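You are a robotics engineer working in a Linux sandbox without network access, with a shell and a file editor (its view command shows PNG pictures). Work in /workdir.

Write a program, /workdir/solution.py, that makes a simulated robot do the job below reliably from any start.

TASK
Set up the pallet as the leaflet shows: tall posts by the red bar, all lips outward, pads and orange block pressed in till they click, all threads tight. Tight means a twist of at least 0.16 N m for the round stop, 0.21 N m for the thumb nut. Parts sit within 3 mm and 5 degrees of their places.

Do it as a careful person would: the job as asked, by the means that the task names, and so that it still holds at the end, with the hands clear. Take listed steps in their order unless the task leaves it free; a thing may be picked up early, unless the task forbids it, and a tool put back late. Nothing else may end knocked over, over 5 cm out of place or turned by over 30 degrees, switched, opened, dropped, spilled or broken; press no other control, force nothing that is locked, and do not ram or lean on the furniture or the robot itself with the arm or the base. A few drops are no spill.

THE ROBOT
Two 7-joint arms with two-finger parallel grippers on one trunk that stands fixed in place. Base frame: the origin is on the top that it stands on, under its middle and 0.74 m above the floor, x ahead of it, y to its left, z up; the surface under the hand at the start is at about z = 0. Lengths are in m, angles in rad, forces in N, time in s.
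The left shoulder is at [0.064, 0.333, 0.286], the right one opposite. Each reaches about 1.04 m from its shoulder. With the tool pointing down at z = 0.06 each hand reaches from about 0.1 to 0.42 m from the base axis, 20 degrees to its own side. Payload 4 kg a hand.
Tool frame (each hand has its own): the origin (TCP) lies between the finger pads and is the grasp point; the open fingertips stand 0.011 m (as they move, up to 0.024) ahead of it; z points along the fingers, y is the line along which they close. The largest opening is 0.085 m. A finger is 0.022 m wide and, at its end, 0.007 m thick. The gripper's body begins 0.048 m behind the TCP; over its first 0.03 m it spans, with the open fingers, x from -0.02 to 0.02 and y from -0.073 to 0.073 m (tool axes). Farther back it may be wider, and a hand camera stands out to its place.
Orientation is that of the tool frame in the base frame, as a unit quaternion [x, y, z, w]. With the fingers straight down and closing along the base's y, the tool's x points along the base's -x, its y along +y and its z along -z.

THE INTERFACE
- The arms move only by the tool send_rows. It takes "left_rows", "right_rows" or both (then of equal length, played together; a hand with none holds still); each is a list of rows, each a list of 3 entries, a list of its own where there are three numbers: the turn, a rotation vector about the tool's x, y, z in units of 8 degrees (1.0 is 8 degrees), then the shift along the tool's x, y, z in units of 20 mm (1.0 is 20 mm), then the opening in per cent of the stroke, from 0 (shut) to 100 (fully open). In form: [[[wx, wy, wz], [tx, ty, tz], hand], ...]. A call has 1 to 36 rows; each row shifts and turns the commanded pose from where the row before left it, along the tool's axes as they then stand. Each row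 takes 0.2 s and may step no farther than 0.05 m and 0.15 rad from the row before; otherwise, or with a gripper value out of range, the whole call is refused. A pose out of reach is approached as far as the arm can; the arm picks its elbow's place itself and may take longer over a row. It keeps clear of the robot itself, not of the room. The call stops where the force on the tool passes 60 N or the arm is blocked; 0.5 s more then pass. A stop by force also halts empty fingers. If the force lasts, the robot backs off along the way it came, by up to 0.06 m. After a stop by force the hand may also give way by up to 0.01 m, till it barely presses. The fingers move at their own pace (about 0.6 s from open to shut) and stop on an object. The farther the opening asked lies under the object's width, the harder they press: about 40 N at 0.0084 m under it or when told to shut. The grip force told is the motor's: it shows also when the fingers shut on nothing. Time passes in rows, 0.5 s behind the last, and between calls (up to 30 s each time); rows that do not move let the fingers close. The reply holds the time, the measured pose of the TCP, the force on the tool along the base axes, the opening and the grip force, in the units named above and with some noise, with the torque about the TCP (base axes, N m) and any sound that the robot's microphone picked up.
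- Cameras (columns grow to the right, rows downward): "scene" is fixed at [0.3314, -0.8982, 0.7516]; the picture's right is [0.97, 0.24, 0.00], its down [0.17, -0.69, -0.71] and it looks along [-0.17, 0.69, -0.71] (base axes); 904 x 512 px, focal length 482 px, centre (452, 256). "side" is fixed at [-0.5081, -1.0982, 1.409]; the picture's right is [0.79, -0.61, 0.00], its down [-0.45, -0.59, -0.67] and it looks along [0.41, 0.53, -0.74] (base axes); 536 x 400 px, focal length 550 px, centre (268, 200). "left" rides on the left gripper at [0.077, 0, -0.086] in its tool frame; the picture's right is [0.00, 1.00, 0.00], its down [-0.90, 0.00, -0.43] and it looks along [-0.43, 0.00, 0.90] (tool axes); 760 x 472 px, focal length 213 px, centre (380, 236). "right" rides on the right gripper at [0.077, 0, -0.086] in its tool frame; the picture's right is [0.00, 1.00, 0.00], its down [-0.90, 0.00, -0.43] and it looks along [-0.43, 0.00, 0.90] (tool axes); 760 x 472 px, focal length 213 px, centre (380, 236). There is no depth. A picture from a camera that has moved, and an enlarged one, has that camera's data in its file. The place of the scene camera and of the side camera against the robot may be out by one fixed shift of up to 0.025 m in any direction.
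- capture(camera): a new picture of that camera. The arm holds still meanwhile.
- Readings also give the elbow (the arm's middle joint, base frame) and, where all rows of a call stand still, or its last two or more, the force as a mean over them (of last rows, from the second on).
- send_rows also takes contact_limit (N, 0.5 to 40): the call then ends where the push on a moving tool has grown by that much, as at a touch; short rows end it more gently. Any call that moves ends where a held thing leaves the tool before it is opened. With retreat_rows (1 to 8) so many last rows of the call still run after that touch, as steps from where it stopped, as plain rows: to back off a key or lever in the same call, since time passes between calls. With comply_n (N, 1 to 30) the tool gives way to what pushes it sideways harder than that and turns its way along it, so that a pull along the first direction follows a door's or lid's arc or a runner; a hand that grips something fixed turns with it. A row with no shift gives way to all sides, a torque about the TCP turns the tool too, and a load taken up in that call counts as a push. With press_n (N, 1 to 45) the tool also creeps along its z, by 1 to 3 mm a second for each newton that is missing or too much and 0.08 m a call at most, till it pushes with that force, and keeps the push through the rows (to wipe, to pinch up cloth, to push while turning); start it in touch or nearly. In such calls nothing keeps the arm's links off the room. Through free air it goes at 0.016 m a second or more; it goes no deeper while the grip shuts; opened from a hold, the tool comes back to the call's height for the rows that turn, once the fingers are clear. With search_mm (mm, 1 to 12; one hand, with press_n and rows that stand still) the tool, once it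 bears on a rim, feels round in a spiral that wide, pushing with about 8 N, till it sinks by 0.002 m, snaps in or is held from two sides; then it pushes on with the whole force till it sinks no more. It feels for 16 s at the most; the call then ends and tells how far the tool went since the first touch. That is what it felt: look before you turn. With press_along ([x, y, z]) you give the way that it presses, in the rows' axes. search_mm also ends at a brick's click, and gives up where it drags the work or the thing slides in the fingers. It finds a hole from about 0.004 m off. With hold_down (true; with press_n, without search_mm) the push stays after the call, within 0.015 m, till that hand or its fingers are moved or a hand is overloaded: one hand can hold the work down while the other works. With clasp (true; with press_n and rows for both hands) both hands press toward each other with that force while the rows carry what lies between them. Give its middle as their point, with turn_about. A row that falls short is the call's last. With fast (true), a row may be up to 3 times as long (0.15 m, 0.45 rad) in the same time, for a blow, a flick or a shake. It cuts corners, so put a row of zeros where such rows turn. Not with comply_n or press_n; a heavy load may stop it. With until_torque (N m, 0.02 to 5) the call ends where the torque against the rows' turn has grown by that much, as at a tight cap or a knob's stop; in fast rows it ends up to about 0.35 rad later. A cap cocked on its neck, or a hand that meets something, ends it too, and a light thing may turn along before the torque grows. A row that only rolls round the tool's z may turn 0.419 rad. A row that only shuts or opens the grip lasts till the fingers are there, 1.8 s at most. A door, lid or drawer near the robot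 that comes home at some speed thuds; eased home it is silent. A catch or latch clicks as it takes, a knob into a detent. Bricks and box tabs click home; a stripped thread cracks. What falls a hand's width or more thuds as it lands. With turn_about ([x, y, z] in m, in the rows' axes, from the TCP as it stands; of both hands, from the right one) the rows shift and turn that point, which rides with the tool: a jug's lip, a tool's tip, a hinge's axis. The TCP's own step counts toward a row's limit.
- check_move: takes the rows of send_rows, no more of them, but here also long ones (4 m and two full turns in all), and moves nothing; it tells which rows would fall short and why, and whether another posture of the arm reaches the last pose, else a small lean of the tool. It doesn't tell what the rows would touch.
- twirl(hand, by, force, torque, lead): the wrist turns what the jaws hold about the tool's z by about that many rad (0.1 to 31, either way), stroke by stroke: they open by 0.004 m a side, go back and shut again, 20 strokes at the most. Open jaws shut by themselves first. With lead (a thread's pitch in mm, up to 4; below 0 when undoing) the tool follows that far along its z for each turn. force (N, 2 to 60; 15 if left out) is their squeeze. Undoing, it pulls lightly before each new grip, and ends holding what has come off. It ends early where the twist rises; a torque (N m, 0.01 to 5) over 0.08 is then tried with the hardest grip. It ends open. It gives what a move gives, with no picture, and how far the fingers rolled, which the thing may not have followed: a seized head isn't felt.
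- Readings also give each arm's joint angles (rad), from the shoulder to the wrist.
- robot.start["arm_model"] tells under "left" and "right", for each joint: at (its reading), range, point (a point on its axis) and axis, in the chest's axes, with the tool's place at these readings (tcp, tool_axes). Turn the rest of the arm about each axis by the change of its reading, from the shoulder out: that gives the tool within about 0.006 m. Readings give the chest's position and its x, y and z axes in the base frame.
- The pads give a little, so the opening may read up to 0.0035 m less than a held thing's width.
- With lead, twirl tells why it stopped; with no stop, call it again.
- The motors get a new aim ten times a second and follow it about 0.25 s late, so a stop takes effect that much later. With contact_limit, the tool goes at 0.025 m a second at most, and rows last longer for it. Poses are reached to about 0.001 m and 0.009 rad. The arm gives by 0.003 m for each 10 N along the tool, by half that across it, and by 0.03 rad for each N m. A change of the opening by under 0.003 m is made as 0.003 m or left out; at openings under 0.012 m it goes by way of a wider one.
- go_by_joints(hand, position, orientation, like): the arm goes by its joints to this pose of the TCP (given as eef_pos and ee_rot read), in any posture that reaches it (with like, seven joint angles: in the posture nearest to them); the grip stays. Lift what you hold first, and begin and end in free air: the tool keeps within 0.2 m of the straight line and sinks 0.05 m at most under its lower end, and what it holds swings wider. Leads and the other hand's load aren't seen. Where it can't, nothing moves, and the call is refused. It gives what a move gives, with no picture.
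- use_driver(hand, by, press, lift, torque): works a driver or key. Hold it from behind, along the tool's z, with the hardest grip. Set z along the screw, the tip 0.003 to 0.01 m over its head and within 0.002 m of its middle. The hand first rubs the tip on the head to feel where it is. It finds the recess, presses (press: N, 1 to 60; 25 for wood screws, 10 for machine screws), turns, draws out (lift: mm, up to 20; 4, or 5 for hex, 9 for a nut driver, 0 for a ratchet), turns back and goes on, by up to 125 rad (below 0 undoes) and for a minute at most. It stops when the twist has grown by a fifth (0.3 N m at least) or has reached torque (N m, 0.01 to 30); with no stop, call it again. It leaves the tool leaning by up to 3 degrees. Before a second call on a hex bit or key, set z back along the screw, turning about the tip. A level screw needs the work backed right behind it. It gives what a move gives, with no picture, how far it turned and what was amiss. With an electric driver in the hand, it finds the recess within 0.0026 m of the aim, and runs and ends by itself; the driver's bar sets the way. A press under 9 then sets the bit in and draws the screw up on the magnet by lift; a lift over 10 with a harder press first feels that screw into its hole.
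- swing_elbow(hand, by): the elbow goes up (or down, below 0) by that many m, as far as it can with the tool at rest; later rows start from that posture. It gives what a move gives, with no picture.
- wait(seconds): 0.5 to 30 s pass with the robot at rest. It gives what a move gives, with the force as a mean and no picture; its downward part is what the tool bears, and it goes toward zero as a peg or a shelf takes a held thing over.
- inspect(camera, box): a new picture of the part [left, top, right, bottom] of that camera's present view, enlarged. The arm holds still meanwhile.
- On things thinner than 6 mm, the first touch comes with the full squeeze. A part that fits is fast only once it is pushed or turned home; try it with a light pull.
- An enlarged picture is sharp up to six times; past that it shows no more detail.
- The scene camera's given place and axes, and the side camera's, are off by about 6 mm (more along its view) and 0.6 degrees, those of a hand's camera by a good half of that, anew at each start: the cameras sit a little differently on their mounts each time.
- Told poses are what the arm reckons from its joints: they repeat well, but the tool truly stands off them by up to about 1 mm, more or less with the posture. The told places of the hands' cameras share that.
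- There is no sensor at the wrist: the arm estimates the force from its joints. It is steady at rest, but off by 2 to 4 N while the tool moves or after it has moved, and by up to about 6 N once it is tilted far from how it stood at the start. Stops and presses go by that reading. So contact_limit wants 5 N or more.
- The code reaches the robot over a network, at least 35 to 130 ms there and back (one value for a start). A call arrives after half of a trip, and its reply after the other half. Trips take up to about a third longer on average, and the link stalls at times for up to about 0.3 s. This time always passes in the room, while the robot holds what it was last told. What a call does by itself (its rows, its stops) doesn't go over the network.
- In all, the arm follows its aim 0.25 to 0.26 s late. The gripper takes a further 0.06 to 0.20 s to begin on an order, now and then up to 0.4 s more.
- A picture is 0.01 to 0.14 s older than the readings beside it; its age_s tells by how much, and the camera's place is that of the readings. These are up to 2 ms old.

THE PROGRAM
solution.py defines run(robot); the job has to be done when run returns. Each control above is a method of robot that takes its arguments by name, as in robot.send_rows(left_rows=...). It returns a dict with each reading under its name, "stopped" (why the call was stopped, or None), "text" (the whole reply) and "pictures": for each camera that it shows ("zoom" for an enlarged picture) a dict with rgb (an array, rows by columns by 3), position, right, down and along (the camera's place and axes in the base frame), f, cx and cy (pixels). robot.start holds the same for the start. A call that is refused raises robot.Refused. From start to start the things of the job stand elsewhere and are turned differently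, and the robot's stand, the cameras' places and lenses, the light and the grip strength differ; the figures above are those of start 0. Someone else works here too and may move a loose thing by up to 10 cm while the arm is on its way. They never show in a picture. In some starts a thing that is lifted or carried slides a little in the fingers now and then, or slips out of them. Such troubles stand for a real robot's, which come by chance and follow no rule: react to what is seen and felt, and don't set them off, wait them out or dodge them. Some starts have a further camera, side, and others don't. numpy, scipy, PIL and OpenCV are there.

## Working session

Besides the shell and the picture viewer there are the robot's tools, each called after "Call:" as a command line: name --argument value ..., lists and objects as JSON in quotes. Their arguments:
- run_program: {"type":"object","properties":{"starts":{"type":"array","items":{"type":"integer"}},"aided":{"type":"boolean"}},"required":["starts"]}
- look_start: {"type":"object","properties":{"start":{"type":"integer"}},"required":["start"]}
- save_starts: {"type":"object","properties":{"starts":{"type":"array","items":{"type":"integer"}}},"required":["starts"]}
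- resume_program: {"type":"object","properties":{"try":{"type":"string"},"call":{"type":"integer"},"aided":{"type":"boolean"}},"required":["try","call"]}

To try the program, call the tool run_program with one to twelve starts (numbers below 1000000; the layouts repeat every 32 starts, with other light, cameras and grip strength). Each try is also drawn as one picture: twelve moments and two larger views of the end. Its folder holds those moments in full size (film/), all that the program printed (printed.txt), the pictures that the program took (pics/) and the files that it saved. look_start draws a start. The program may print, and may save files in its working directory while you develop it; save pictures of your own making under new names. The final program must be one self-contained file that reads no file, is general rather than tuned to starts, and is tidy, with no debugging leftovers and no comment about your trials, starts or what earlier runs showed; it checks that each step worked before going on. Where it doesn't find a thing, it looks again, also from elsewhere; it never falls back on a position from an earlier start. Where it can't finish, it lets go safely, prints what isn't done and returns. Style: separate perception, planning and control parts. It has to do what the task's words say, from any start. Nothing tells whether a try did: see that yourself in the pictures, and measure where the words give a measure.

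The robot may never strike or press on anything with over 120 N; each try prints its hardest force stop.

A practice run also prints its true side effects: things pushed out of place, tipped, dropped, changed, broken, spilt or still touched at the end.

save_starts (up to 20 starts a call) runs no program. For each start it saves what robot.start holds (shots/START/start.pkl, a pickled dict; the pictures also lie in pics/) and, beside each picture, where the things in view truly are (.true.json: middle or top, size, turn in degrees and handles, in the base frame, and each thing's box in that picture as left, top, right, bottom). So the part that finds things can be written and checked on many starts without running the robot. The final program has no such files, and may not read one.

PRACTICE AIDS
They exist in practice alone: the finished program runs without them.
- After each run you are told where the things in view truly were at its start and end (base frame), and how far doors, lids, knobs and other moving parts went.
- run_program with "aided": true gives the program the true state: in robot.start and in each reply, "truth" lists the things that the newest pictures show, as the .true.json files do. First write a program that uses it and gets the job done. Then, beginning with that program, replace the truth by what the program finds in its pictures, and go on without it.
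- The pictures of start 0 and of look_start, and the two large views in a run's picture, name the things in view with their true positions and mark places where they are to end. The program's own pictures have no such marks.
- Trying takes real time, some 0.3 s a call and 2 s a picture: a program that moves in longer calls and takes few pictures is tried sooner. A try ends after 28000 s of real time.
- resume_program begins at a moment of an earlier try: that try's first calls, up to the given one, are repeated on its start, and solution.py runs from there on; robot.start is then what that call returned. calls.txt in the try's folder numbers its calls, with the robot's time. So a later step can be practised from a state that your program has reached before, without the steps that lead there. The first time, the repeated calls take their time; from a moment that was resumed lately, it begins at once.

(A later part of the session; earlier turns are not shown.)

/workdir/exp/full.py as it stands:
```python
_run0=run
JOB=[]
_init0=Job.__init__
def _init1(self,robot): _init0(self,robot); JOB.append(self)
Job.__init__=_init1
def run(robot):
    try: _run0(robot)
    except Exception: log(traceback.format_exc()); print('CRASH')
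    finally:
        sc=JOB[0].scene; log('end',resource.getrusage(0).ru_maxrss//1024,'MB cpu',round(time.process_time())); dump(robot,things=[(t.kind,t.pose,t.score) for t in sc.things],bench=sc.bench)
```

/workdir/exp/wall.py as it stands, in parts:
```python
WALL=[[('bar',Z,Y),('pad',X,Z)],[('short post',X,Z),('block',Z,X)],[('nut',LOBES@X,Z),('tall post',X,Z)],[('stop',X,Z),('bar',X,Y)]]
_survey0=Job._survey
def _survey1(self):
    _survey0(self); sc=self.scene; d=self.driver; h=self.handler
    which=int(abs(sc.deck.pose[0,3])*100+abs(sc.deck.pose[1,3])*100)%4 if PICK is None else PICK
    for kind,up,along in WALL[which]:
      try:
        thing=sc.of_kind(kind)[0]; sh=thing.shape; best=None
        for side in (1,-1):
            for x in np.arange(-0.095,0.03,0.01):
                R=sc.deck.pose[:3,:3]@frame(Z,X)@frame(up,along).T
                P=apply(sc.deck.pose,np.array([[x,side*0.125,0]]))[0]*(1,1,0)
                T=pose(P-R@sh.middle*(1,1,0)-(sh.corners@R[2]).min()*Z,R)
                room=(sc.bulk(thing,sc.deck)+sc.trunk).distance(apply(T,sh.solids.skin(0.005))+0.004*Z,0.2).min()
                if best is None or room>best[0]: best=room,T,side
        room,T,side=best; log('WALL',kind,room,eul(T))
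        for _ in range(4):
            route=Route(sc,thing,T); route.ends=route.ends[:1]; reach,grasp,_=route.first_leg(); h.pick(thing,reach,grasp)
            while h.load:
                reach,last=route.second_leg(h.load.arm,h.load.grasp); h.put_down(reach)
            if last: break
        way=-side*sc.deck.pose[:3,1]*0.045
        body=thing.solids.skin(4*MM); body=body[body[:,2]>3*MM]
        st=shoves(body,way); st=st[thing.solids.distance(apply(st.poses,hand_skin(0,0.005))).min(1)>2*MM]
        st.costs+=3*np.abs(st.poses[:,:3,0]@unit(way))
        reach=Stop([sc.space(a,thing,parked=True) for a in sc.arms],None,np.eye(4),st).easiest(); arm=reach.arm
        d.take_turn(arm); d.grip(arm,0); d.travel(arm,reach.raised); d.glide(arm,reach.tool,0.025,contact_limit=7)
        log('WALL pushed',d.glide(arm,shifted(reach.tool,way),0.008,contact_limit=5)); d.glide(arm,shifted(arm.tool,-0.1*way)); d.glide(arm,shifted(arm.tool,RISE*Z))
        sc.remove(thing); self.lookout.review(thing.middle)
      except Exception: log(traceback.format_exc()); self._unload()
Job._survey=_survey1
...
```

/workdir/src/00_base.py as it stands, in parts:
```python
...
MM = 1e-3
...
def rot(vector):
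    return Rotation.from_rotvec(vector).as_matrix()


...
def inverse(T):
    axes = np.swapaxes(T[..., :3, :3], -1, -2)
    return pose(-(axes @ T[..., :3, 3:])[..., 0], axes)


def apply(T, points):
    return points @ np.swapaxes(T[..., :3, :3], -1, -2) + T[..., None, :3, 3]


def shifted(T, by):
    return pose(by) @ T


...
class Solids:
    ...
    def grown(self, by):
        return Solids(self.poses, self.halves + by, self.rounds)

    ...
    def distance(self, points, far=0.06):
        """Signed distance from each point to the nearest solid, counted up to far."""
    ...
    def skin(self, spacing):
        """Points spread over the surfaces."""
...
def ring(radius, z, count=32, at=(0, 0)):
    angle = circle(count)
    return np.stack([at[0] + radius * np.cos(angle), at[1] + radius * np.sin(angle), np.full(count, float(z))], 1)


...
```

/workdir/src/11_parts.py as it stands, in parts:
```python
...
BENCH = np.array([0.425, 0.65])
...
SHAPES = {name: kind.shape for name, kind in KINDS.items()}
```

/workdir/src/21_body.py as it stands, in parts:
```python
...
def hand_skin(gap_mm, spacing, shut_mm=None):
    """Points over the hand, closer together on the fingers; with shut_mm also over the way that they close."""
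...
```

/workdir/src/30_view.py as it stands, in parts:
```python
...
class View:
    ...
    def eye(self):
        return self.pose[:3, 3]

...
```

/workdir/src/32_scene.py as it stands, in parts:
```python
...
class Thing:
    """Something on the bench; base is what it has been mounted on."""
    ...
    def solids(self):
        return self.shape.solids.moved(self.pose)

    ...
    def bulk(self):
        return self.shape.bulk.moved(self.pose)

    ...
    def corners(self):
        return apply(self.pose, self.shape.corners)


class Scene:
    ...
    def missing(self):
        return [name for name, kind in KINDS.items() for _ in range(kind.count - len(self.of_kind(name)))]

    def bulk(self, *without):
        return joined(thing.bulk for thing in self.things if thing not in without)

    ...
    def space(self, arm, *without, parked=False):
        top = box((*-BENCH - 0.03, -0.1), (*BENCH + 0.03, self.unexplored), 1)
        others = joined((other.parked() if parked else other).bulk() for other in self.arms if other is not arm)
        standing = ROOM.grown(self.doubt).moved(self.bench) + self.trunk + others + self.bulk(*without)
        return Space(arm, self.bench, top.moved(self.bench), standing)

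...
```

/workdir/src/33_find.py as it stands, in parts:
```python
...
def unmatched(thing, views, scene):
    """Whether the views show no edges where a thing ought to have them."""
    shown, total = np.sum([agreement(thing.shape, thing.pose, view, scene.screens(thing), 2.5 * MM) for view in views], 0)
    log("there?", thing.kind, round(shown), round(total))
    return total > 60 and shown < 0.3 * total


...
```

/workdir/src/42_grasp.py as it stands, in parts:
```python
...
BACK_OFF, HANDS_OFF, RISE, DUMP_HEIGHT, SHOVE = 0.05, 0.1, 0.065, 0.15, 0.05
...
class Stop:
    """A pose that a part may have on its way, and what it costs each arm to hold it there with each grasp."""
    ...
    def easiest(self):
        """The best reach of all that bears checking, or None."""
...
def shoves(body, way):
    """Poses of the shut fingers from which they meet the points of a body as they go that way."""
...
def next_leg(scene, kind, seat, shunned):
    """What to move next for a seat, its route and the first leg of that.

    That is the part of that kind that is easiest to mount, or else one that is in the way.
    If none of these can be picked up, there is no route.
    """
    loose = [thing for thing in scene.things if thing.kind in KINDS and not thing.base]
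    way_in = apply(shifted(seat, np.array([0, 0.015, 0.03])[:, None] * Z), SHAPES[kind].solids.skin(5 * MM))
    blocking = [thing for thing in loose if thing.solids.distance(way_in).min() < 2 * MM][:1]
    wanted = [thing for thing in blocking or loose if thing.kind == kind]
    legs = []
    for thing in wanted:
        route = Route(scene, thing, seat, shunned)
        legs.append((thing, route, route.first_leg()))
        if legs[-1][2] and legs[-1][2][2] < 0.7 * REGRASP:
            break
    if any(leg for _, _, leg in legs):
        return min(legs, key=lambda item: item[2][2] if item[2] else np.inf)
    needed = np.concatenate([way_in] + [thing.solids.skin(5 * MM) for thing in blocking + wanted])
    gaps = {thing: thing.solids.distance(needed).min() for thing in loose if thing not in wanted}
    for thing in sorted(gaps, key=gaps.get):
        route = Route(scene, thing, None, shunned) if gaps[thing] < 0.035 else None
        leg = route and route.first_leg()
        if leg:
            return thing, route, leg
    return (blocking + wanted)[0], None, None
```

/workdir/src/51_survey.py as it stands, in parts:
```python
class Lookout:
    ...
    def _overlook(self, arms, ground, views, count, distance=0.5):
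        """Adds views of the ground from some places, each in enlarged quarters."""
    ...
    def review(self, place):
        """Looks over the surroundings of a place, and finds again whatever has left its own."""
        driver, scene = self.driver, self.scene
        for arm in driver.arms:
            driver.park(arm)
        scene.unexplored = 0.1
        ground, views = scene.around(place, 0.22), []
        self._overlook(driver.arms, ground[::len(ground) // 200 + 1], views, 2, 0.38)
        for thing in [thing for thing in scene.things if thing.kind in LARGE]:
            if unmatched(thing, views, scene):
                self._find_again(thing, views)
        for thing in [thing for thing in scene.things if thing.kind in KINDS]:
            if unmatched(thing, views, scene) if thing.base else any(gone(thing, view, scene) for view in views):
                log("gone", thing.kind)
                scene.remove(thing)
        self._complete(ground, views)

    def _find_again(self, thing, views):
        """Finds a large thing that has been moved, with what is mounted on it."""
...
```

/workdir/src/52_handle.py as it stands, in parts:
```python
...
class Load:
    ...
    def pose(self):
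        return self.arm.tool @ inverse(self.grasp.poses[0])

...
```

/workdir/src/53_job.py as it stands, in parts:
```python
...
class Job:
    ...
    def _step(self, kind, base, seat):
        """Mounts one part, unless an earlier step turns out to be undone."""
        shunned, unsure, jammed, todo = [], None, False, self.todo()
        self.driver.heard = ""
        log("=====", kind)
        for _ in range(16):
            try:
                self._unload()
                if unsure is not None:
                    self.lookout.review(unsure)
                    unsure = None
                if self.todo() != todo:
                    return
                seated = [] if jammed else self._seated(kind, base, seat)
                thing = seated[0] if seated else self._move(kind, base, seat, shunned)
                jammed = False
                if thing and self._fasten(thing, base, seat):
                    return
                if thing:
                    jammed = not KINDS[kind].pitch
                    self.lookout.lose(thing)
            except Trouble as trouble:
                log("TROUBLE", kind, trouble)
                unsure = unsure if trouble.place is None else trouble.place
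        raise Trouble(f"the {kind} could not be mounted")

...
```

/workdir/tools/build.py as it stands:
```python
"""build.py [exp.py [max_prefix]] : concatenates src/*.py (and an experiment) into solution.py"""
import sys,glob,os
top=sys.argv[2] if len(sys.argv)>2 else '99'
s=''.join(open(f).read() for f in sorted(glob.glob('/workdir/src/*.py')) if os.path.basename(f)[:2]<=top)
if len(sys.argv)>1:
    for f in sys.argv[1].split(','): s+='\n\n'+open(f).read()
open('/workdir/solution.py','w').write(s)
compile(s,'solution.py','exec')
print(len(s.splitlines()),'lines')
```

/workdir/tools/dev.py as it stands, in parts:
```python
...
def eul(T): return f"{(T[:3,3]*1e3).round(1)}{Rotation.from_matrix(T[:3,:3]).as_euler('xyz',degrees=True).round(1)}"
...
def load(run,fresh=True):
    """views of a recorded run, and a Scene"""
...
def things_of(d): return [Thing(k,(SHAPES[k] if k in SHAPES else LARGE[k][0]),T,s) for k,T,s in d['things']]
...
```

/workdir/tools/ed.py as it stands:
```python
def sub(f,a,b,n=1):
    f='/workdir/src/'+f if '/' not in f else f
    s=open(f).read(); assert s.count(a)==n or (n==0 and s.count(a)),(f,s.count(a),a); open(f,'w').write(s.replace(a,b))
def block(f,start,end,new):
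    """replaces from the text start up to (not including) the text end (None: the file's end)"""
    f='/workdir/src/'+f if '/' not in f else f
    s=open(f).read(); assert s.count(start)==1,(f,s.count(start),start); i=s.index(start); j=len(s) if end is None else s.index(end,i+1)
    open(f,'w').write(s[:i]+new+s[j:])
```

```bash
cd /workdir && export PYTHONPATH=$PYTHONPATH:tools OMP_NUM_THREADS=1 && python3 - <<'E'
from ed import *
sub('42_grasp.py','SHAPES[kind].solids.skin(5 * MM))\n    blocking','SHAPES[kind].solids.skin(5 * MM)).reshape(-1, 3)\n    blocking')
sub('53_job.py','''                if unsure is not None:
                    self.lookout.review(unsure)
''','''                if unsure is not None or self.scene.missing():
                    self.lookout.review(base.middle if unsure is None else unsure)
''')
E
python3 tools/lg.py '030_start10' 320 400 -a | cut -c1-150 | head -30;  python3 tools/lg.py '030_start8' 440 560 -a | cut -c1-150| head -40
```

```text
## 030_start10
323 found stop 0.95 [136.9 -27.4 17.5][90. 7.3 21.9] [91, 92, 93]
323 WALL bar 0.05565302446484566 [360. 28.4 12.][-158.2 -90. 0.]
323 plan left [391.2 40.1 50.][90. 0. -45.] cost 13.1 grasp [0. -9.3 23.4][180. -45. 90.] 0.6 pick 1.1
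343 confirm bar 0.95 95 [-0.3 -0. 0.1 -2.5 0.8 -0.7]
346 descent None [0.6 0.3 -0.3 -0.1 4.1 -0.1] [2.2 -0.2 0.3]
349 gripped bar 23.9 [2.93 1.4 1.49] 36.1
352 in hand 0.91 96 [-0.1 0.4 -0. 0. -0.7 4.2] 23.9
363 firm 0.6 0.7 slid 0.74 [-0.1 0.7 -3.6]
363 in hand 0.74 97 [2.2 0.6 2.9 12. -123.7 -13.5] 23.9
365 firm 0.74 0.4 slid 0.73 [0. 0.1 -0.4]
365 in hand 0.74 98 [0.4 0.1 0.1 1.9 -12.1 -3.7] 23.9
369 put [-0.3 -0.2 -0.3 -3.6 -1.7 -2.6] [0.8 1.9 2.1]
373 confirm bar 0.17 100 [0.5 0.1 2.9 -1.6 -9.1 -1.7]
373 Traceback (most recent call last):
  File "solution.py", line 2689, in _survey1
    reach,last=route.second_leg(h.load.arm,h.load.grasp); h.put_down(reach)
                                                          ~~~~~~~~~~^^^^^^^
  File "solution.py", line 2374, in put_down
    self.lookout.confirm(arm, thing)
    ~~~~~~~~~~~~~~~~~~~~^^^^^^^^^^^^
  File "solution.py", line 2174, in confirm
    self.lose(thing)
    ~~~~~~~~~^^^^^^^
  File "solution.py", line 2180, in lose
    raise Trouble(f"the {thing.kind} is not where it was", thing.middle)
<run_path>.Trouble: the bar is not where it was

373 ===== block
373 plan right Stop cost 1.4 grasp [6.5 0. 28.2][180. 0. 180.] 0.5 pick 0.6
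## 030_start8
452 confirm block 0.93 112 [0.3 0.1 -0.1 3.5 -10.6 -0.8]
456 descent None [-0.3 -0.1 0.7 -0.5 -6.4 4.9] [-0.3 1.6 1.]
458 gripped block 24.0 [0.22 0.97 -1.02] 30.0
462 in hand 0.89 113 [0. -0.4 0. -0.1 -0.3 -2.4] 24.0
470 in hand 0.89 114 [-0.4 0.7 0. 1.4 9.5 0.6] 24.0
470 locate deck 0.97 115 [0.3 0. 0.2 0.8 -0.8 -0.2]
473 in hand 0.84 116 [-0.3 0.1 -0. -1.1 5. -7.] 24.0
473 locate deck 0.95 116 [-0.3 0. 0.2 0.5 -0.3 0.2]
477 press 7 {} off [-0.3 0.3 1.2] [-0.67 0.59 2.7] None
479 press 7 {} off [-0.2 0.1 1.2] [-0.57 0.91 6.12] None
481 press 20 {} off [0. 0.5 0.] [-1.81 2.44 17.31] snap None
487 locate deck 0.96 117 [0.1 -0.1 -0. 0.2 -0.5 0.1]
487 on seat block 0.86 117 [-0.2 0.1 -0. -0.1 -11.5 -1.2]
487 ===== bar
487 plan right Stop cost 0.3 grasp [0. -0. -19.2][0. 0. -90.] 0.1 pick 0.1
505 TROUBLE bar the bar is not where it was
521 there? leaflet 98 140
521 there? deck 354 396
521 there? pad board 464 516
521 there? post holder 0 0
521 there? block 107 124
521 spots [('red', [291, -198, 41])]
532 found bar 0.98 [289.5 -205.1 24.][180. -0. 86.1] [121, 122, 123]
532 plan right Stop cost 1.1 grasp [0. -3.5 21.][180. 15. -90.] 0.2 pick 0.4
538 confirm bar 0.97 125 [0.5 0.4 0.1 -2.7 -2.3 -1.2]
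542 descent None [0.1 -0.4 -0.2 3.6 0.1 -0.6] [-1.2 1.3 -0.4]
544 gripped bar 24.0 [-2.68 0.43 -0.9] 29.2
547 in hand 0.95 126 [-0.5 0.3 0.1 1. -1.1 1.8] 24.0
553 in hand 0.94 127 [-0.1 0. 0. -0.3 -0.9 -0.7] 24.0
553 locate deck 0.95 128 [-0.1 1.4 0.7 0.1 0.2 -1.2]
555 in hand 0.94 129 [-0. 0.4 0.1 0.8 1.8 -1.1] 24.0
555 locate deck 0.87 129 [0.3 -0.1 0.8 -0.1 0.4 -0.2]
559 press 7 {} off [-0.2 0.6 19.4] [-0.24 0.59 0.35] None
```

```bash
cd /workdir && sed -i "s/\[('bar',Z,Y),('pad',X,Z)\]/[('bar',Z,Y),('pad',X,Z)]/; s/('bar',X,Y)\]\]/('bar',Z,Y)]]/; s/except Exception: log(traceback.format_exc()); self._unload()/except Exception: log(traceback.format_exc()); self._unload(); self.lookout.review(thing.middle)/" exp/wall.py && python3 tools/build.py exp/dbg.py,exp/wall.py,exp/full.py
```

```text
2713 lines
```

Call:
run_program --starts '[2,8,10,21]'

```text
start 2: the program ran to its end; ended at 2618 s after 1352 calls; force stops 0; side effects: none; picture: runs/031_start2/film.png
truly, at the start (base frame, m): pallet deck middle [0.285, 0.206, 0.03], turned -82.0 degrees; tall post middle [0.37, 0.64, 0.042], turned -126.0 degrees; tall post middle [0.357, 0.442, 0.048], turned -86.0 degrees; short post middle [0.228, 0.611, 0.031], turned 12.0 degrees; short post middle [0.057, 0.48, 0.031], turned -145.0 degrees; end bar middle [0.326, -0.013, 0.024], turned -111.0 degrees; rest pad middle [0.168, -0.036, 0.009], turned 100.0 degrees; rest pad middle [0.179, 0.017, 0.009], turned 27.0 degrees; rest pad middle [0.118, -0.093, 0.009], turned -43.0 degrees; rest pad middle [0.125, -0.143, 0.009], turned 21.0 degrees; data block middle [0.186, -0.245, 0.01], turned 47.0 degrees; round stop middle [0.415, -0.022, 0.018], turned 34.0 degrees; thumb nut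 middle [0.416, -0.124, 0.009], turned 157.0 degrees; thumb nut middle [0.142, 0.134, 0.009], turned 160.0 degrees; post holder middle [0.309, 0.483, 0.009], turned -86.0 degrees; pad board middle [0.29, -0.105, 0.007], turned -90.0 degrees
truly, at the end (base frame, m): pallet deck middle [0.285, 0.205, 0.03], turned -81.0 degrees; tall post middle [0.219, 0.265, 0.056], turned 99.0 degrees; tall post middle [0.33, 0.28, 0.056], turned -81.0 degrees; short post middle [0.237, 0.146, 0.045], turned 99.0 degrees; short post middle [0.348, 0.162, 0.045], turned -81.0 degrees; end bar middle [0.266, 0.332, 0.036], turned -81.0 degrees; rest pad middle [0.24, 0.146, 0.058], turned 174.0 degrees; rest pad middle [0.222, 0.265, 0.08], turned 113.0 degrees; rest pad middle [0.327, 0.28, 0.08], turned -140.0 degrees; rest pad middle [0.345, 0.162, 0.058], turned 95.0 degrees; data block middle [0.283, 0.213, 0.028], turned -81.0 degrees; round stop middle [0.301, 0.095, 0.056], turned -124.0 degrees; thumb nut middle [0.238, 0.328, 0.054], turned 110.0 degrees; thumb nut middle [0.293, 0.336, 0.054], turned 111.0 degrees; bushes bin middle [0.663, -0.26, 0.363], turned -90.0 degrees
The pallet is set up.

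start 8: the program ran to its end; ended at 2189 s after 1110 calls; force stops 0; side effects: none; picture: runs/031_start8/film.png
truly, at the start (base frame, m): pallet deck middle [0.243, 0.1, 0.03], turned -76.0 degrees; tall post middle [0.441, 0.531, 0.042], turned -91.0 degrees; tall post middle [0.432, 0.323, 0.042], turned -125.0 degrees; short post middle [0.264, 0.539, 0.031], turned -45.0 degrees; short post middle [0.245, 0.345, 0.037], turned -90.0 degrees; end bar middle [0.317, -0.146, 0.024], turned -90.0 degrees; rest pad middle [0.225, -0.143, 0.015], turned -90.0 degrees; rest pad middle [0.016, -0.078, 0.009], turned 166.0 degrees; rest pad middle [0.115, -0.181, 0.009], turned -36.0 degrees; rest pad middle [0.166, -0.328, 0.009], turned 100.0 degrees; data block middle [0.274, -0.39, 0.01], turned -48.0 degrees; round stop middle [0.417, -0.273, 0.018], turned -131.0 degrees; thumb nut middle [0.145, -0.307, 0.009], turned 138.0 degrees; thumb nut middle [0.424, -0.112, 0.009], turned -22.0 degrees; leaflet middle [0.599, 0.07, 0.133], turned -85.0 degrees; bushes bin middle [0.663, -0.36, 0.363], turned -90.0 degrees
truly, at the end (base frame, m): pallet deck middle [0.243, 0.1, 0.03], turned -76.0 degrees; tall post middle [0.172, 0.153, 0.056], turned 104.0 degrees; tall post middle [0.281, 0.18, 0.056], turned -76.0 degrees; short post middle [0.201, 0.036, 0.045], turned 104.0 degrees; short post middle [0.31, 0.063, 0.045], turned -76.0 degrees; end bar middle [0.212, 0.225, 0.036], turned 104.0 degrees; rest pad middle [0.175, 0.154, 0.08], turned 47.0 degrees; rest pad middle [0.307, 0.063, 0.058], turned -90.0 degrees; rest pad middle [0.278, 0.179, 0.08], turned -121.0 degrees; rest pad middle [0.204, 0.037, 0.058], turned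 -171.0 degrees; data block middle [0.241, 0.108, 0.028], turned 103.0 degrees; round stop middle [0.27, -0.008, 0.056], turned 18.0 degrees; thumb nut middle [0.185, 0.218, 0.054], turned -147.0 degrees; thumb nut middle [0.239, 0.231, 0.054], turned -59.0 degrees; bushes bin middle [0.663, -0.36, 0.363], turned -90.0 degrees; dowels bin middle [0.663, 0.56, 0.363], turned -90.0 degrees
The pallet is set up.

start 10: the program ran to its end; ended at 1938 s after 958 calls; force stops 0; side effects: none; picture: runs/031_start10/film.png
truly, at the start (base frame, m): pallet deck middle [0.236, 0.005, 0.03], turned -68.0 degrees; tall post middle [0.315, 0.357, 0.048], turned -78.0 degrees; tall post middle [0.411, 0.133, 0.042], turned -3.0 degrees; short post middle [0.227, 0.339, 0.036], turned -78.0 degrees; short post middle [0.245, 0.251, 0.037], turned -78.0 degrees; end bar middle [0.366, -0.24, 0.024], turned 156.0 degrees; rest pad middle [0.157, -0.23, 0.009], turned -4.0 degrees; rest pad middle [0.228, -0.28, 0.015], turned -90.0 degrees; rest pad middle [0.228, -0.33, 0.015], turned -90.0 degrees; rest pad middle [0.168, -0.357, 0.009], turned 146.0 degrees; data block middle [0.288, -0.465, 0.01], turned -174.0 degrees; round stop middle [0.435, -0.398, 0.018], turned 82.0 degrees; thumb nut middle [0.163, -0.279, 0.009], turned -135.0 degrees; thumb nut middle [0.229, -0.471, 0.009], turned 112.0 degrees; leaflet middle [0.562, 0.033, 0.133], turned -86.0 degrees; bushes bin middle [0.663, -0.46, 0.363], turned -90.0 degrees
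truly, at the end (base frame, m): pallet deck middle [0.235, 0.005, 0.03], turned -68.0 degrees; tall post middle [0.157, 0.047, 0.056], turned 112.0 degrees; tall post middle [0.261, 0.09, 0.056], turned -68.0 degrees; short post middle [0.202, -0.064, 0.045], turned 113.0 degrees; short post middle [0.306, -0.022, 0.045], turned -68.0 degrees; end bar middle [0.186, 0.124, 0.036], turned 112.0 degrees; rest pad middle [0.258, 0.088, 0.08], turned 148.0 degrees; rest pad middle [0.16, 0.048, 0.08], turned 83.0 degrees; rest pad middle [0.303, -0.023, 0.058], turned 74.0 degrees; rest pad middle [0.205, -0.063, 0.058], turned -55.0 degrees; data block middle [0.232, 0.013, 0.028], turned 112.0 degrees; round stop middle [0.277, -0.098, 0.056], turned -66.0 degrees; thumb nut middle [0.213, 0.135, 0.054], turned 165.0 degrees; thumb nut middle [0.161, 0.114, 0.054], turned 75.0 degrees; dowels bin middle [0.663, 0.46, 0.363], turned -90.0 degrees; bushes bin middle [0.663, -0.46, 0.363], turned -90.0 degrees
The pallet is set up.

start 21: the program ran to its end; ended at 644 s after 384 calls; force stops 0; side effects: none; picture: runs/031_start21/film.png
truly, at the start (base frame, m): pallet deck middle [0.17, 0.111, 0.03], turned 93.0 degrees; tall post middle [0.389, 0.446, 0.042], turned -161.0 degrees; tall post middle [0.395, 0.26, 0.042], turned 70.0 degrees; short post middle [0.275, 0.562, 0.031], turned -115.0 degrees; short post middle [0.185, 0.358, 0.037], turned -100.0 degrees; end bar middle [0.343, -0.151, 0.024], turned 163.0 degrees; rest pad middle [0.3, -0.017, 0.009], turned -112.0 degrees; rest pad middle [0.132, -0.151, 0.009], turned 92.0 degrees; rest pad middle [0.097, -0.112, 0.009], turned -74.0 degrees; rest pad middle [0.228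, -0.28, 0.015], turned -90.0 degrees; data block middle [0.469, -0.259, 0.01], turned 163.0 degrees; round stop middle [0.379, 0.094, 0.018], turned 149.0 degrees; thumb nut middle [0.216, -0.369, 0.009], turned -101.0 degrees; thumb nut middle [0.174, -0.301, 0.009], turned -46.0 degrees; leaflet middle [0.564, 0.099, 0.133], turned -84.0 degrees; bushes bin middle [0.663, -0.36, 0.363], turned -90.0 degrees
truly, at the end (base frame, m): pallet deck middle [0.171, 0.111, 0.03], turned 93.0 degrees; tall post middle [0.389, 0.446, 0.042], turned -161.0 degrees; tall post middle [0.395, 0.26, 0.042], turned 70.0 degrees; short post middle [0.275, 0.562, 0.031], turned -115.0 degrees; short post middle [0.185, 0.358, 0.037], turned -100.0 degrees; end bar middle [0.072, 0.131, 0.01], turned 3.0 degrees; rest pad middle [0.3, -0.017, 0.009], turned -112.0 degrees; rest pad middle [0.418, -0.456, 0.009], turned 0.0 degrees; rest pad middle [0.097, -0.112, 0.009], turned -74.0 degrees; rest pad middle [0.228, -0.28, 0.015], turned -90.0 degrees; data block middle [0.171, 0.103, 0.028], turned -87.0 degrees; round stop middle [0.379, 0.094, 0.018], turned 149.0 degrees; thumb nut middle [0.216, -0.369, 0.009], turned -101.0 degrees; thumb nut middle [0.174, -0.301, 0.009], turned -46.0 degrees; pad board middle [0.29, -0.205, 0.007], turned -90.0 degrees; leaflet middle [0.564, 0.099, 0.133], turned -84.0 degrees
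CRASH
```

```bash
cd /workdir && for s in 2 8 10 21; do echo "## $s"; grep -E "WALL|shove|TROUBLE|Error|File|search_mm" runs/031_start$s/log.txt | cut -c1-170 | tail -22; done
```

```text
## 2
341s/175 WALL short post 0.05097414553165436 [151.7 251.5  17. ][ 98.5 -90.    0. ]
411s/208 WALL pushed None
471s/235 WALL block 0.053175102919340134 [394.3 319.2   8. ][  0.    0.  -81.5]
526s/260 WALL pushed stopped in row 25 (left hand): the force on the tool changed by as much as was asked; the commanded pose now lies on the row's line, as far along as 
632s/310 TROUBLE bar the bar is not where it was
670s/331 TROUBLE bar the bar is not where it was
1762s/830 TROUBLE short post the short post is not where it was
1822s/862 TROUBLE short post the short post is not where it was
1978s/947 shove ('[177.1 287.   55. ][180.   0. -45.]', array([-0.035, -0.035,  0.   ]))
2007s/955 shoved None [-2.   0.1  1.1]
2010s/955 TROUBLE short post the short post is not where it was
2164s/1030 TROUBLE short post the short post cannot be set down as it is held
2470s/1186 TROUBLE pad the pad is not where it was
## 8
208s/129 WALL nut 0.12483725696802139 [353.6 172.9  13. ][ 90.  -67.5  14. ]
297s/159 WALL pushed stopped in row 21 (left hand): the force on the tool changed by as much as was asked; the commanded pose now lies on the row's line, as far along as 
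329s/175 WALL tall post 0.09106993675231934 [ 93.8 181.7  17. ][104. -90.   0.]
403s/211 WALL pushed stopped in row 22 (right hand): the force on the tool changed by as much as was asked; the commanded pose now lies on the row's line, as far along as
827s/422 shove ('[329.2 180.5  42.6][ 180.    0. -150.]', array([ 0.025, -0.043,  0.   ]))
849s/427 shoved None [-0.1  2.1 -1.4]
851s/428 TROUBLE nut the nut is not where it was
1014s/506 press 9 {'search_mm': 4} off [ 4.2 -3.4 -1.5] [-0.06  2.12 -1.76]  stopped in row 8 (right hand): it sank and bears again, or is held from two sides; the comman
1018s/509 TROUBLE nut the nut is not where it was
1668s/807 shove ('[161.8 131.   55. ][180.   0. -30.]', array([-0.043,  0.025,  0.   ]))
1701s/815 shoved None [-0.6  0.2 -0.5]
1703s/816 TROUBLE tall post the tall post is not where it was
## 10
197s/123 WALL stop 0.05946245416998863 [116.7 -36.4  17.5][111.8 -90.    0. ]
261s/148 WALL pushed stopped in row 21 (left hand): the force on the tool changed by as much as was asked; the commanded pose now lies on the row's line, as far along as 
292s/164 WALL bar 0.05390700325369835 [359.9  28.5  10. ][   0.     0.  -158.2]
340s/184 WALL pushed stopped in row 23 (left hand): the force on the tool changed by as much as was asked; the commanded pose now lies on the row's line, as far along as 
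427s/247 shove ('[313.1  82.3  34.2][ 180.    0. -150.]', array([ 0.025, -0.043,  0.   ]))
466s/259 shoved None [ 0.7  1.1 -0.5]
468s/260 TROUBLE bar the bar is not where it was
498s/291 shove ('[350.7 -93.2  34.2][180.   0. -30.]', array([0.025, 0.043, 0.   ]))
528s/300 shoved None [ 2.5  0.5 -0.8]
530s/301 TROUBLE bar the bar is not where it was
## 21
  File "solution.py", line 2687, in _survey1
  File "solution.py", line 2240, in pick
474s/253 shove None
474s/253 TROUBLE bar the bar is not where it was
522s/285 shove None
522s/285 TROUBLE bar the bar is not where it was
566s/316 shove None
566s/316 TROUBLE bar the bar is not where it was
611s/347 shove None
611s/347 TROUBLE bar the bar is not where it was
  File "solution.py", line 2710, in run
  File "solution.py", line 2641, in run
  File "solution.py", line 2533, in do
  File "solution.py", line 2560, in _step
  File "solution.py", line 2144, in review
  File "solution.py", line 2157, in _find_again
  File "solution.py", line 2058, in _add_large
  File "solution.py", line 2058, in <genexpr>
  File "solution.py", line 1078, in find_large
  File "solution.py", line 1078, in <genexpr>
  File "solution.py", line 816, in fit
TypeError: cannot unpack non-iterable numpy.float64 object
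```

```bash
cd /workdir && python3 tools/lg.py '031_start21' 200 700 | cut -c1-170 | grep -v "^  " | head -70; sed -n 52,95p src/33_find.py
```

```text
## 031_start21
209 WALL bar 0.04256901144981384 [44.1 129.4 10.][0. 0. 2.9]
284 WALL pushed the force on the tool changed by as much as was asked; the commanded pose now lies on the row's line, as far along as the tool got
312 there? leaflet 1 12
312 there? deck 878 1126
312 there? pad board 50 57
312 there? post holder 181 209
317 refused right [2.54 0.09 -0.52 1.17 0.24 1.84 1.01] [2.57 -0.58 -0.42 1.14 0.44 1.88 1.12] [-270.1 -220.8 501.2][171.3 7.3 -132.] [-54.4 -271.1 693.][129.1 6.5 -143.1
340 WALL pad 0.059990301728248596 [293.9 140.1 8.8][-87.1 -90. 0.]
363 refused left [0.93 0.87 -0.12 1.38 -0.59 1.37 2.36] [1.02 1.13 0.07 0.94 -0.95 0.56 -1.88] [146.6 -151.6 141.4][-179.5 -45.3 -178.7] [415.6 -439.9 91.8][179.8 44.9 89
381 hop left dq 0.46 dp 0.5 [0.2 0. 0.4 0. -0.5 0.2 0.1] None
381 off the way False
414 Traceback (most recent call last):
<run_path>.Trouble: the pad has shifted

436 there? leaflet 0 0
436 there? deck 0 0
436 there? pad board 149 186
436 there? post holder 0 0
474 shove None
474 TROUBLE bar the bar is not where it was
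508 there? leaflet 14 14
508 there? deck 696 757
508 there? pad board 2 2
508 there? post holder 130 155
508 there? block 158 187
522 shove None
522 TROUBLE bar the bar is not where it was
554 there? leaflet 12 13
554 there? deck 1048 1122
554 there? pad board 126 143
554 there? post holder 122 157
554 there? block 274 318
566 shove None
566 TROUBLE bar the bar is not where it was
599 there? leaflet 13 29
599 there? deck 1399 1420
599 there? pad board 27 29
599 there? post holder 243 281
599 there? block 474 492
611 shove None
611 TROUBLE bar the bar is not where it was
644 there? leaflet 17 64
644 Traceback (most recent call last):
TypeError: cannot unpack non-iterable numpy.float64 object

644 end 427 MB cpu 107
    grid = ground_grid(-BENCH, BENCH, cell)
    points = np.concatenate([apply(scene.bench, grid.reshape(-1, 3)) + level * Z for level in levels])
    (share,), count = colour_shares([shape.colour], points, views, scene, anywhere=True)
    evidence = np.where(count > 0, ramp(share, 0.3, 0.8) - 0.5, 0)
    evidence[scene.bulk().distance(points) < cell] = -0.5
    around = ground_grid([-reach * cell] * 2, [(reach + 0.5) * cell] * 2, cell)
    yaws = np.arange(0, 2 * np.pi / shape.folds, 0.06)
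    scores = np.zeros((len(yaws),) + grid.shape[:2])
    for score, yaw in zip(scores, yaws):
        for level, layer in zip(levels, evidence.reshape((-1,) + score.shape)):
            away = shape.solids.moved(pose(z * Z, rot(yaw * Z))).distance(around + level * Z)
            stencil = np.where(away < 0.5 * cell, 1, np.where((away > cell) & (away < 3 * cell), -0.5, 0))
            score += cv2.filter2D(layer, -1, stencil, borderType=cv2.BORDER_CONSTANT)
    k, *where = np.unravel_index(scores.argmax(), scores.shape)
    return scene.bench @ pose(grid[tuple(where)] + z * Z, rot(yaws[k] * Z))


def find_large(kind, views, scene):
    """The likeliest pose of the leaflet, the deck or a tray."""
    shape, z, levels = LARGE[kind]
    T = sweep(shape, z, levels, views, scene)
    starts = [T, T @ turn(Z, np.pi)] if shape.folds == 1 else [T]
    if kind == "leaflet":
        starts = [max(starts, key=lambda start: start[:3, 1] @ scene.bench[:3, 0])]
    views = [view for view in views if view.sees(apply(T, shape.points[::5])).mean() > 0.1]
    return max((Thing(kind, shape, *fit(shape, start, views, (20, 12, 8, 5, 3), LEVEL, others=scene.screens(), doubt=2 * MM))
                for start in starts), key=by_score)


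def by_score(thing):
    return thing.score


SURE = 0.78


@dataclass(eq=False)
class Spot:
    """A place where something of a colour seems to lie, and the close views of it."""
    colour: str
    place: np.ndarray
    views: list = field(default_factory=list)
```

```bash
cd /workdir && python3 tools/lg.py '031_start8' 850 1080 -a | cut -c1-170 | grep -v "there?" | head -60
```

```text
## 031_start8
851 TROUBLE nut the nut is not where it was
872 spots [('black', [334, 142, 20])]
888 found nut 0.79 [336.2 141.5 17.][180. 0. -106.2] [138, 139, 140]
888 plan right [-19.6 161.4 13.][90. -67.5 90.] cost 15.6 grasp [4.9 -11.8 -11.6][0. -30. -67.5] 0.7 pick 1.8
896 confirm nut 0.88 142 [0.3 0.9 -0.2 -8.3 5.1 -13.4]
900 descent None [-0.3 -0.7 -0.7 -2.2 5.8 -5.8] [-0.3 1. 0.2]
902 gripped nut 27.5 [-1.13 -1.03 0.65] 30.1
906 in hand 0.86 143 [-0.1 0. -0. 0.7 0.9 5.6] 27.5
906 off the way True
930 firm 0.85 1.2 slid 0.85 [0.5 0.2 1.6]
930 in hand 0.85 144 [1.3 -0.1 0.1 -0.3 -8.3 4.3] 27.5
933 stopped stopped in row 6 (right hand): the force on the tool changed by as much as was asked; the commanded pose now lies on the row's line, as far along as the tool 
934 put [1.9 0.2 -1.1 -7.6 -3.7 -1.6] [4.29 0.03 -4.86]
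940 confirm nut 0.86 146 [0.1 -0.5 2.1 -9.1 11.6 5.9]
940 plan right Stop cost 4.8 grasp [6.9 -16.7 28.6][-180. 45. -67.5] 0.7 pick 1.2
950 refused right [2.7 -0.25 0.36 0.68 -0.78 1.56 -2.36] [2.78 -0.76 0.66 0.66 -0.77 1.5 -2.41] [-226.7 -274.4 905.3][-122. 63.7 63.6] [139.6 -291.4 988.5][-45.7 60.2 120
974 confirm nut 0.87 148 [0.1 -0. -2.3 11.6 -10.4 10.9]
978 descent None [-0.6 1. -0.7 -3.6 1.5 -2.5] [-0.4 0.8 0.7]
980 gripped nut 27.5 [-0.72 1.06 -1.02] 30.3
984 firm 0.69 1.1 slid 0.82 [-2.2 0.3 -8.9]
984 in hand 0.82 149 [-4.8 0.2 7.9 -1.1 115.6 -1.7] 27.5
984 refused right [1.21 0.86 -0.05 1.61 -0.8 1.12 2.43] [0.87 0.7 0.03 1.89 -1.35 0.92 -0.7] [8.4 159.8 96.6][179. -45. -179.6] [204.2 193.6 145.2][179.8 51.4 -53.9]
997 hop right dq 0.38 dp 0.8 [0.3 0. 0.4 0. -0.1 0.2 0.] None
997 off the way False
998 firm 0.79 0.1 slid 0.74 [-0.9 1. 0.2]
998 in hand 0.79 150 [0.2 0.2 -0. -2. 4.8 15.8] 27.5
998 locate deck 0.81 151 [-0.9 -0.2 0.5 0.2 1.2 1.4]
1001 firm 0.76 0.0 slid 0.74 [-0.5 1.2 0.4]
1001 in hand 0.76 152 [0.1 -0.2 -0. -1.5 5.7 11.1] 27.5
1001 locate deck 0.92 152 [-0.1 -0.2 0.4 -0.2 1. -1.]
1005 press 7 {} off [1.4 0.3 8.5] [0.3 0.79 3.84] None
1007 press 7 {} off [1.8 0.6 8.2] [1.24 1.04 6.23] None
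1013 stopped stopped in row 8 (right hand): it sank and bears again, or is held from two sides; the commanded pose is now the measured one 0.0272
1014 press 9 {'search_mm': 4} off [4.2 -3.4 -1.5] [-0.06 2.12 -1.76] stopped in row 8 (right hand): it sank and bears again, or is held from two sides; the commanded pose
1018 locate deck 0.93 153 [-0.6 0.1 0.7 0.1 0.7 2.7]
1018 on seat nut 0.06 153 [0. 0. 2.6 -0.2 -0.1 2721.5]
1018 TROUBLE nut the nut is not where it was
1039 spots [('black', [244, 202, 37])]
1051 found nut 0.84 [239.9 210.6 39.9][-90. -0. -163.5] [159, 160, 161]
1051 plan right [409.4 -46. 13.][90. -67.5 180.] cost 11.1 grasp [8.6 -20.8 10.5][-112.5 90. 0.] 0.4 pick 0.9
1058 confirm nut 0.72 163 [-0.9 -0.1 0.5 -4.4 -36.2 -7.9]
1061 descent None [0.1 -0.2 -0.8 0.3 2.3 -1.3] [1.7 2.1 -3.9]
1063 gripped nut 27.5 [1.31 0.91 -3.2] 30.0
1066 in hand 0.88 164 [0.2 0.3 -0.1 3.6 9.6 -11.8] 27.5
1075 in hand 0.86 165 [-0.4 -1.9 -0.2 2.7 12.1 -1.2] 27.5
1077 in hand 0.88 166 [-0.1 -0.1 -0.1 3.2 2.3 1.7] 27.5
1080 put [-0.2 -0.4 -1.2 3.1 -6.8 -3.7] [0.4 2.3 0.4]
```

```bash
cd /workdir && export PYTHONPATH=$PYTHONPATH:tools OMP_NUM_THREADS=1 && python3 - <<'E'
from ed import *
sub('33_find.py','shape.points[::5])).mean() > 0.1]','shape.points[::5])).mean() > 0.1] or views')
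sub('51_survey.py','''            if unmatched(thing, views, scene):
                self._find_again(thing, views)
''','''            if unmatched(thing, views, scene):
                self._overlook(driver.arms, thing.corners[::4] * (1, 1, 0), views, 2)
            if unmatched(thing, views, scene):
                self._find_again(thing, views)
''')
E
cat > /tmp/t1.py <<'E'
exec(open('/workdir/tools/dev.py').read())
import warnings; warnings.simplefilter('ignore')
views,sc,d=load('031_start21',False); sc.things=things_of(d); sc.bench=d['bench']; sc.unexplored=0; sc.doubt=0.01
for t in sc.things: print(t.kind,eul(t.pose))
thing=Thing('bar',SHAPES['bar'],pose((0.072,0.131,0.01),rot(0.05*Z))); sc.things.append(thing); scene=sc
others, skin = scene.bulk(thing) + scene.trunk, hand_skin(0, 0.005)
body, halo = (thing.solids.grown(by).skin(4 * MM) for by in (0, 0.025))
body, halo = (points[points[:, 2] > thing.corners[:, 2].min() + 3 * MM] for points in (body, halo))
spaces = [scene.space(arm, thing, parked=True) for arm in scene.arms]
def crowding(way):
    beyond = (np.abs(apply(inverse(scene.bench), halo + 2 * way)[:, :2]) > BENCH).any(1)
    return (others.distance(halo + way) < 0).mean() + beyond.mean()
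print(crowding(0*X),sc.bench[:3,3])
for way in sorted(ring(SHOVE, 0, 24), key=crowding):
    steps = np.linspace(0, way, 7)[:, None]
    rooms = others.distance(body + steps).min(1)
    starts = shoves(body, way); n0=len(starts.costs)
    starts = starts[thing.solids.distance(apply(starts.poses, skin)).min(1) > 2 * MM]; n1=len(starts.costs)
    starts = starts[others.distance(apply(shifted(starts.poses, steps), skin)).min((0, 2)) > 1.5 * MM]; n2=len(starts.costs)
    st=Stop(spaces, None, np.eye(4), starts); n3=np.isfinite(st.costs).sum()
    print(way,round(crowding(way),3),(rooms[[0]]*1e3).round(1),round(rooms.min()*1e3,1),n0,n1,n2,n3,st.easiest() is not None)
E
python3 /tmp/t1.py
```

```text
deck [171.2 112.5  26. ][ 0.   0.  92.8]
pad board [ 290.3 -206.2    0. ][ 0.  -0.  89.8]
post holder [237.8 393.5   0. ][ 0.  -0.  79.5]
nut [ 173.6 -301.7    0. ][  0.   -0.  -91.1]
tall post [389.  444.8  12. ][  -0.     0.  -160.9]
pad [ 418.2 -456.9    9.4][  89.7    0.  -179.7]
tall post [395.1 259.3  12. ][-0.   0.  69.9]
block [171.6 104.5  26. ][ 0.   0.  92.8]
pad [ 227.7 -280.5   15. ][-0.   0.  97.6]
short post [185.1 357.1  18. ][   0.    -0.  -100.3]
short post [275.5 561.1  12. ][   0.     0.  -114.7]
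pad [  96.7 -112.9    7. ][ -0.   -0.  -84.4]
nut [ 215.6 -369.9    0. ][  0.  -0. -56.]
stop [404.7  77.2  17.5][-90.    7.1  59.1]
pad [300.  -17.3   7. ][   0.    -0.  -105.8]
leaflet [570.9 101.    0. ][ -0.    0.  -84.3]
0.146875 [0.333 0.103 0.   ]
[-0.035  0.035  0.   ] 0.0 [1.2] 1.2 140 40 0 0 False
[-0.043  0.025  0.   ] 0.0 [1.2] 1.2 140 68 0 0 False
[-0.048  0.013  0.   ] 0.0 [1.2] 1.2 140 140 0 0 False
[-0.05  0.    0.  ] 0.0 [1.2] 1.2 140 140 0 0 False
[-0.048 -0.013  0.   ] 0.034 [1.2] 1.2 140 140 0 0 False
[-0.025  0.043  0.   ] 0.044 [1.2] 1.2 140 52 0 0 False
[-0.013  0.048  0.   ] 0.067 [1.2] 1.2 140 100 0 0 False
[-0.043 -0.025  0.   ] 0.083 [1.2] 1.2 140 92 0 0 False
[-0.025 -0.043  0.   ] 0.102 [1.2] 1.2 140 34 0 0 False
[-0.035 -0.035  0.   ] 0.108 [1.2] 1.2 140 56 0 0 False
[0.   0.05 0.  ] 0.11 [1.2] -1.3 140 140 0 0 False
[0.013 0.048 0.   ] 0.13 [1.2] -6.0 140 80 0 0 False
[0.025 0.043 0.   ] 0.149 [1.2] -8.0 140 34 0 0 False
[ 0.013 -0.048  0.   ] 0.164 [1.2] -6.0 140 100 24 24 True
[-0.013 -0.048  0.   ] 0.167 [1.2] 1.2 140 80 13 10 True
[0.035 0.035 0.   ] 0.17 [1.2] -8.0 140 56 0 0 False
[-0.   -0.05  0.  ] 0.18 [1.2] 1.2 140 140 40 35 True
[ 0.025 -0.043  0.   ] 0.186 [1.2] -6.7 140 52 0 0 False
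[0.043 0.025 0.   ] 0.19 [1.2] -8.0 140 92 0 0 False
[ 0.035 -0.035  0.   ] 0.201 [1.2] -8.0 140 40 0 0 False
[0.048 0.013 0.   ] 0.202 [1.2] -8.0 140 140 0 0 False
[ 0.043 -0.025  0.   ] 0.216 [1.2] -8.0 140 68 0 0 False
[ 0.048 -0.013  0.   ] 0.224 [1.2] -8.0 140 140 0 0 False
[0.05 0.   0.  ] 0.242 [1.2] -8.0 140 140 0 0 False
```

```bash
cd /workdir && export PYTHONPATH=$PYTHONPATH:tools OMP_NUM_THREADS=1 && python3 - <<'E'
from ed import *
block('42_grasp.py','\n    def crowding(way):','            starts = shoves(body, way)','''    for way in sorted(ring(SHOVE, 0, 24), key=lambda way: (others.distance(halo + way) < 0).mean()):
        steps = np.linspace(0, way, 7)[:, None]
        rooms = others.distance(body + steps).min(1)
        inside = (BENCH - np.abs(apply(inverse(scene.bench), thing.middle + 3 * steps)[..., :2])).min((1, 2))
        if rooms.min() > min(rooms[0], 0) - MM and inside[-1] > min(inside[0], 0.03):
''')
E
python3 tools/lg.py '031_start2' 1740 2520 | cut -c1-170 | grep -v "there?" | head -60
```

```text
## 031_start2
1748 in hand 0.36 210 [-0.1 0.1 -0. 2.9 0.7 -5.] 34.7
1759 dumped at [411.6 59.3 64.5][-179.9 -0.1 -179.9]
1762 TROUBLE short post the short post is not where it was
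1822 hop left dq 0.23 dp 23.1 [-0. -0. -0. 0.1 0. -0. 0.2] stopped (left hand): the held thing left the tool
1822 TROUBLE short post the short post is not where it was
1938 refused right [0.9 1.21 0.05 1.01 0.57 1.78 -2.57] [1.25 0.65 -0.08 1.67 0.81 0.76 1.4] [471.3 -99.8 89.5][-179.4 -59.7 -90.3] [341.6 161.2 139.][179.5 29.9 -171.8]
1957 hop right dq 0.86 dp 1.5 [-0.5 0.2 -0.9 -0. 0.5 0.5 -0.3] None
1957 off the way False
1978 shove ('[177.1 287. 55.][180. 0. -45.]', array([-0.035, -0.035, 0.]))
2007 shoved None [-2. 0.1 1.1]
2010 TROUBLE short post the short post is not where it was
2044 plan right [-27.7 158.7 17.][180. -90. 0.] cost 12.8 grasp [9.9 0. 15.][0. -90. 0.] 1.2 pick 0.2
2164 TROUBLE short post the short post cannot be set down as it is held
2164 refused right [1.17 0.48 0.07 2.12 -1.03 0.62 -1.01] [0.97 0.96 0. 1.48 -0.74 1.43 2.57] [108. 101.6 122.5][-179.7 30. -45.] [117.5 118.1 107.1][-178.7 -54.5 179.1]
2184 hop right dq 0.81 dp 1.0 [-0.4 0.2 -0.8 -0. 0.6 -0.2 -0.5] None
2184 off the way False
2470 TROUBLE pad the pad is not where it was
```

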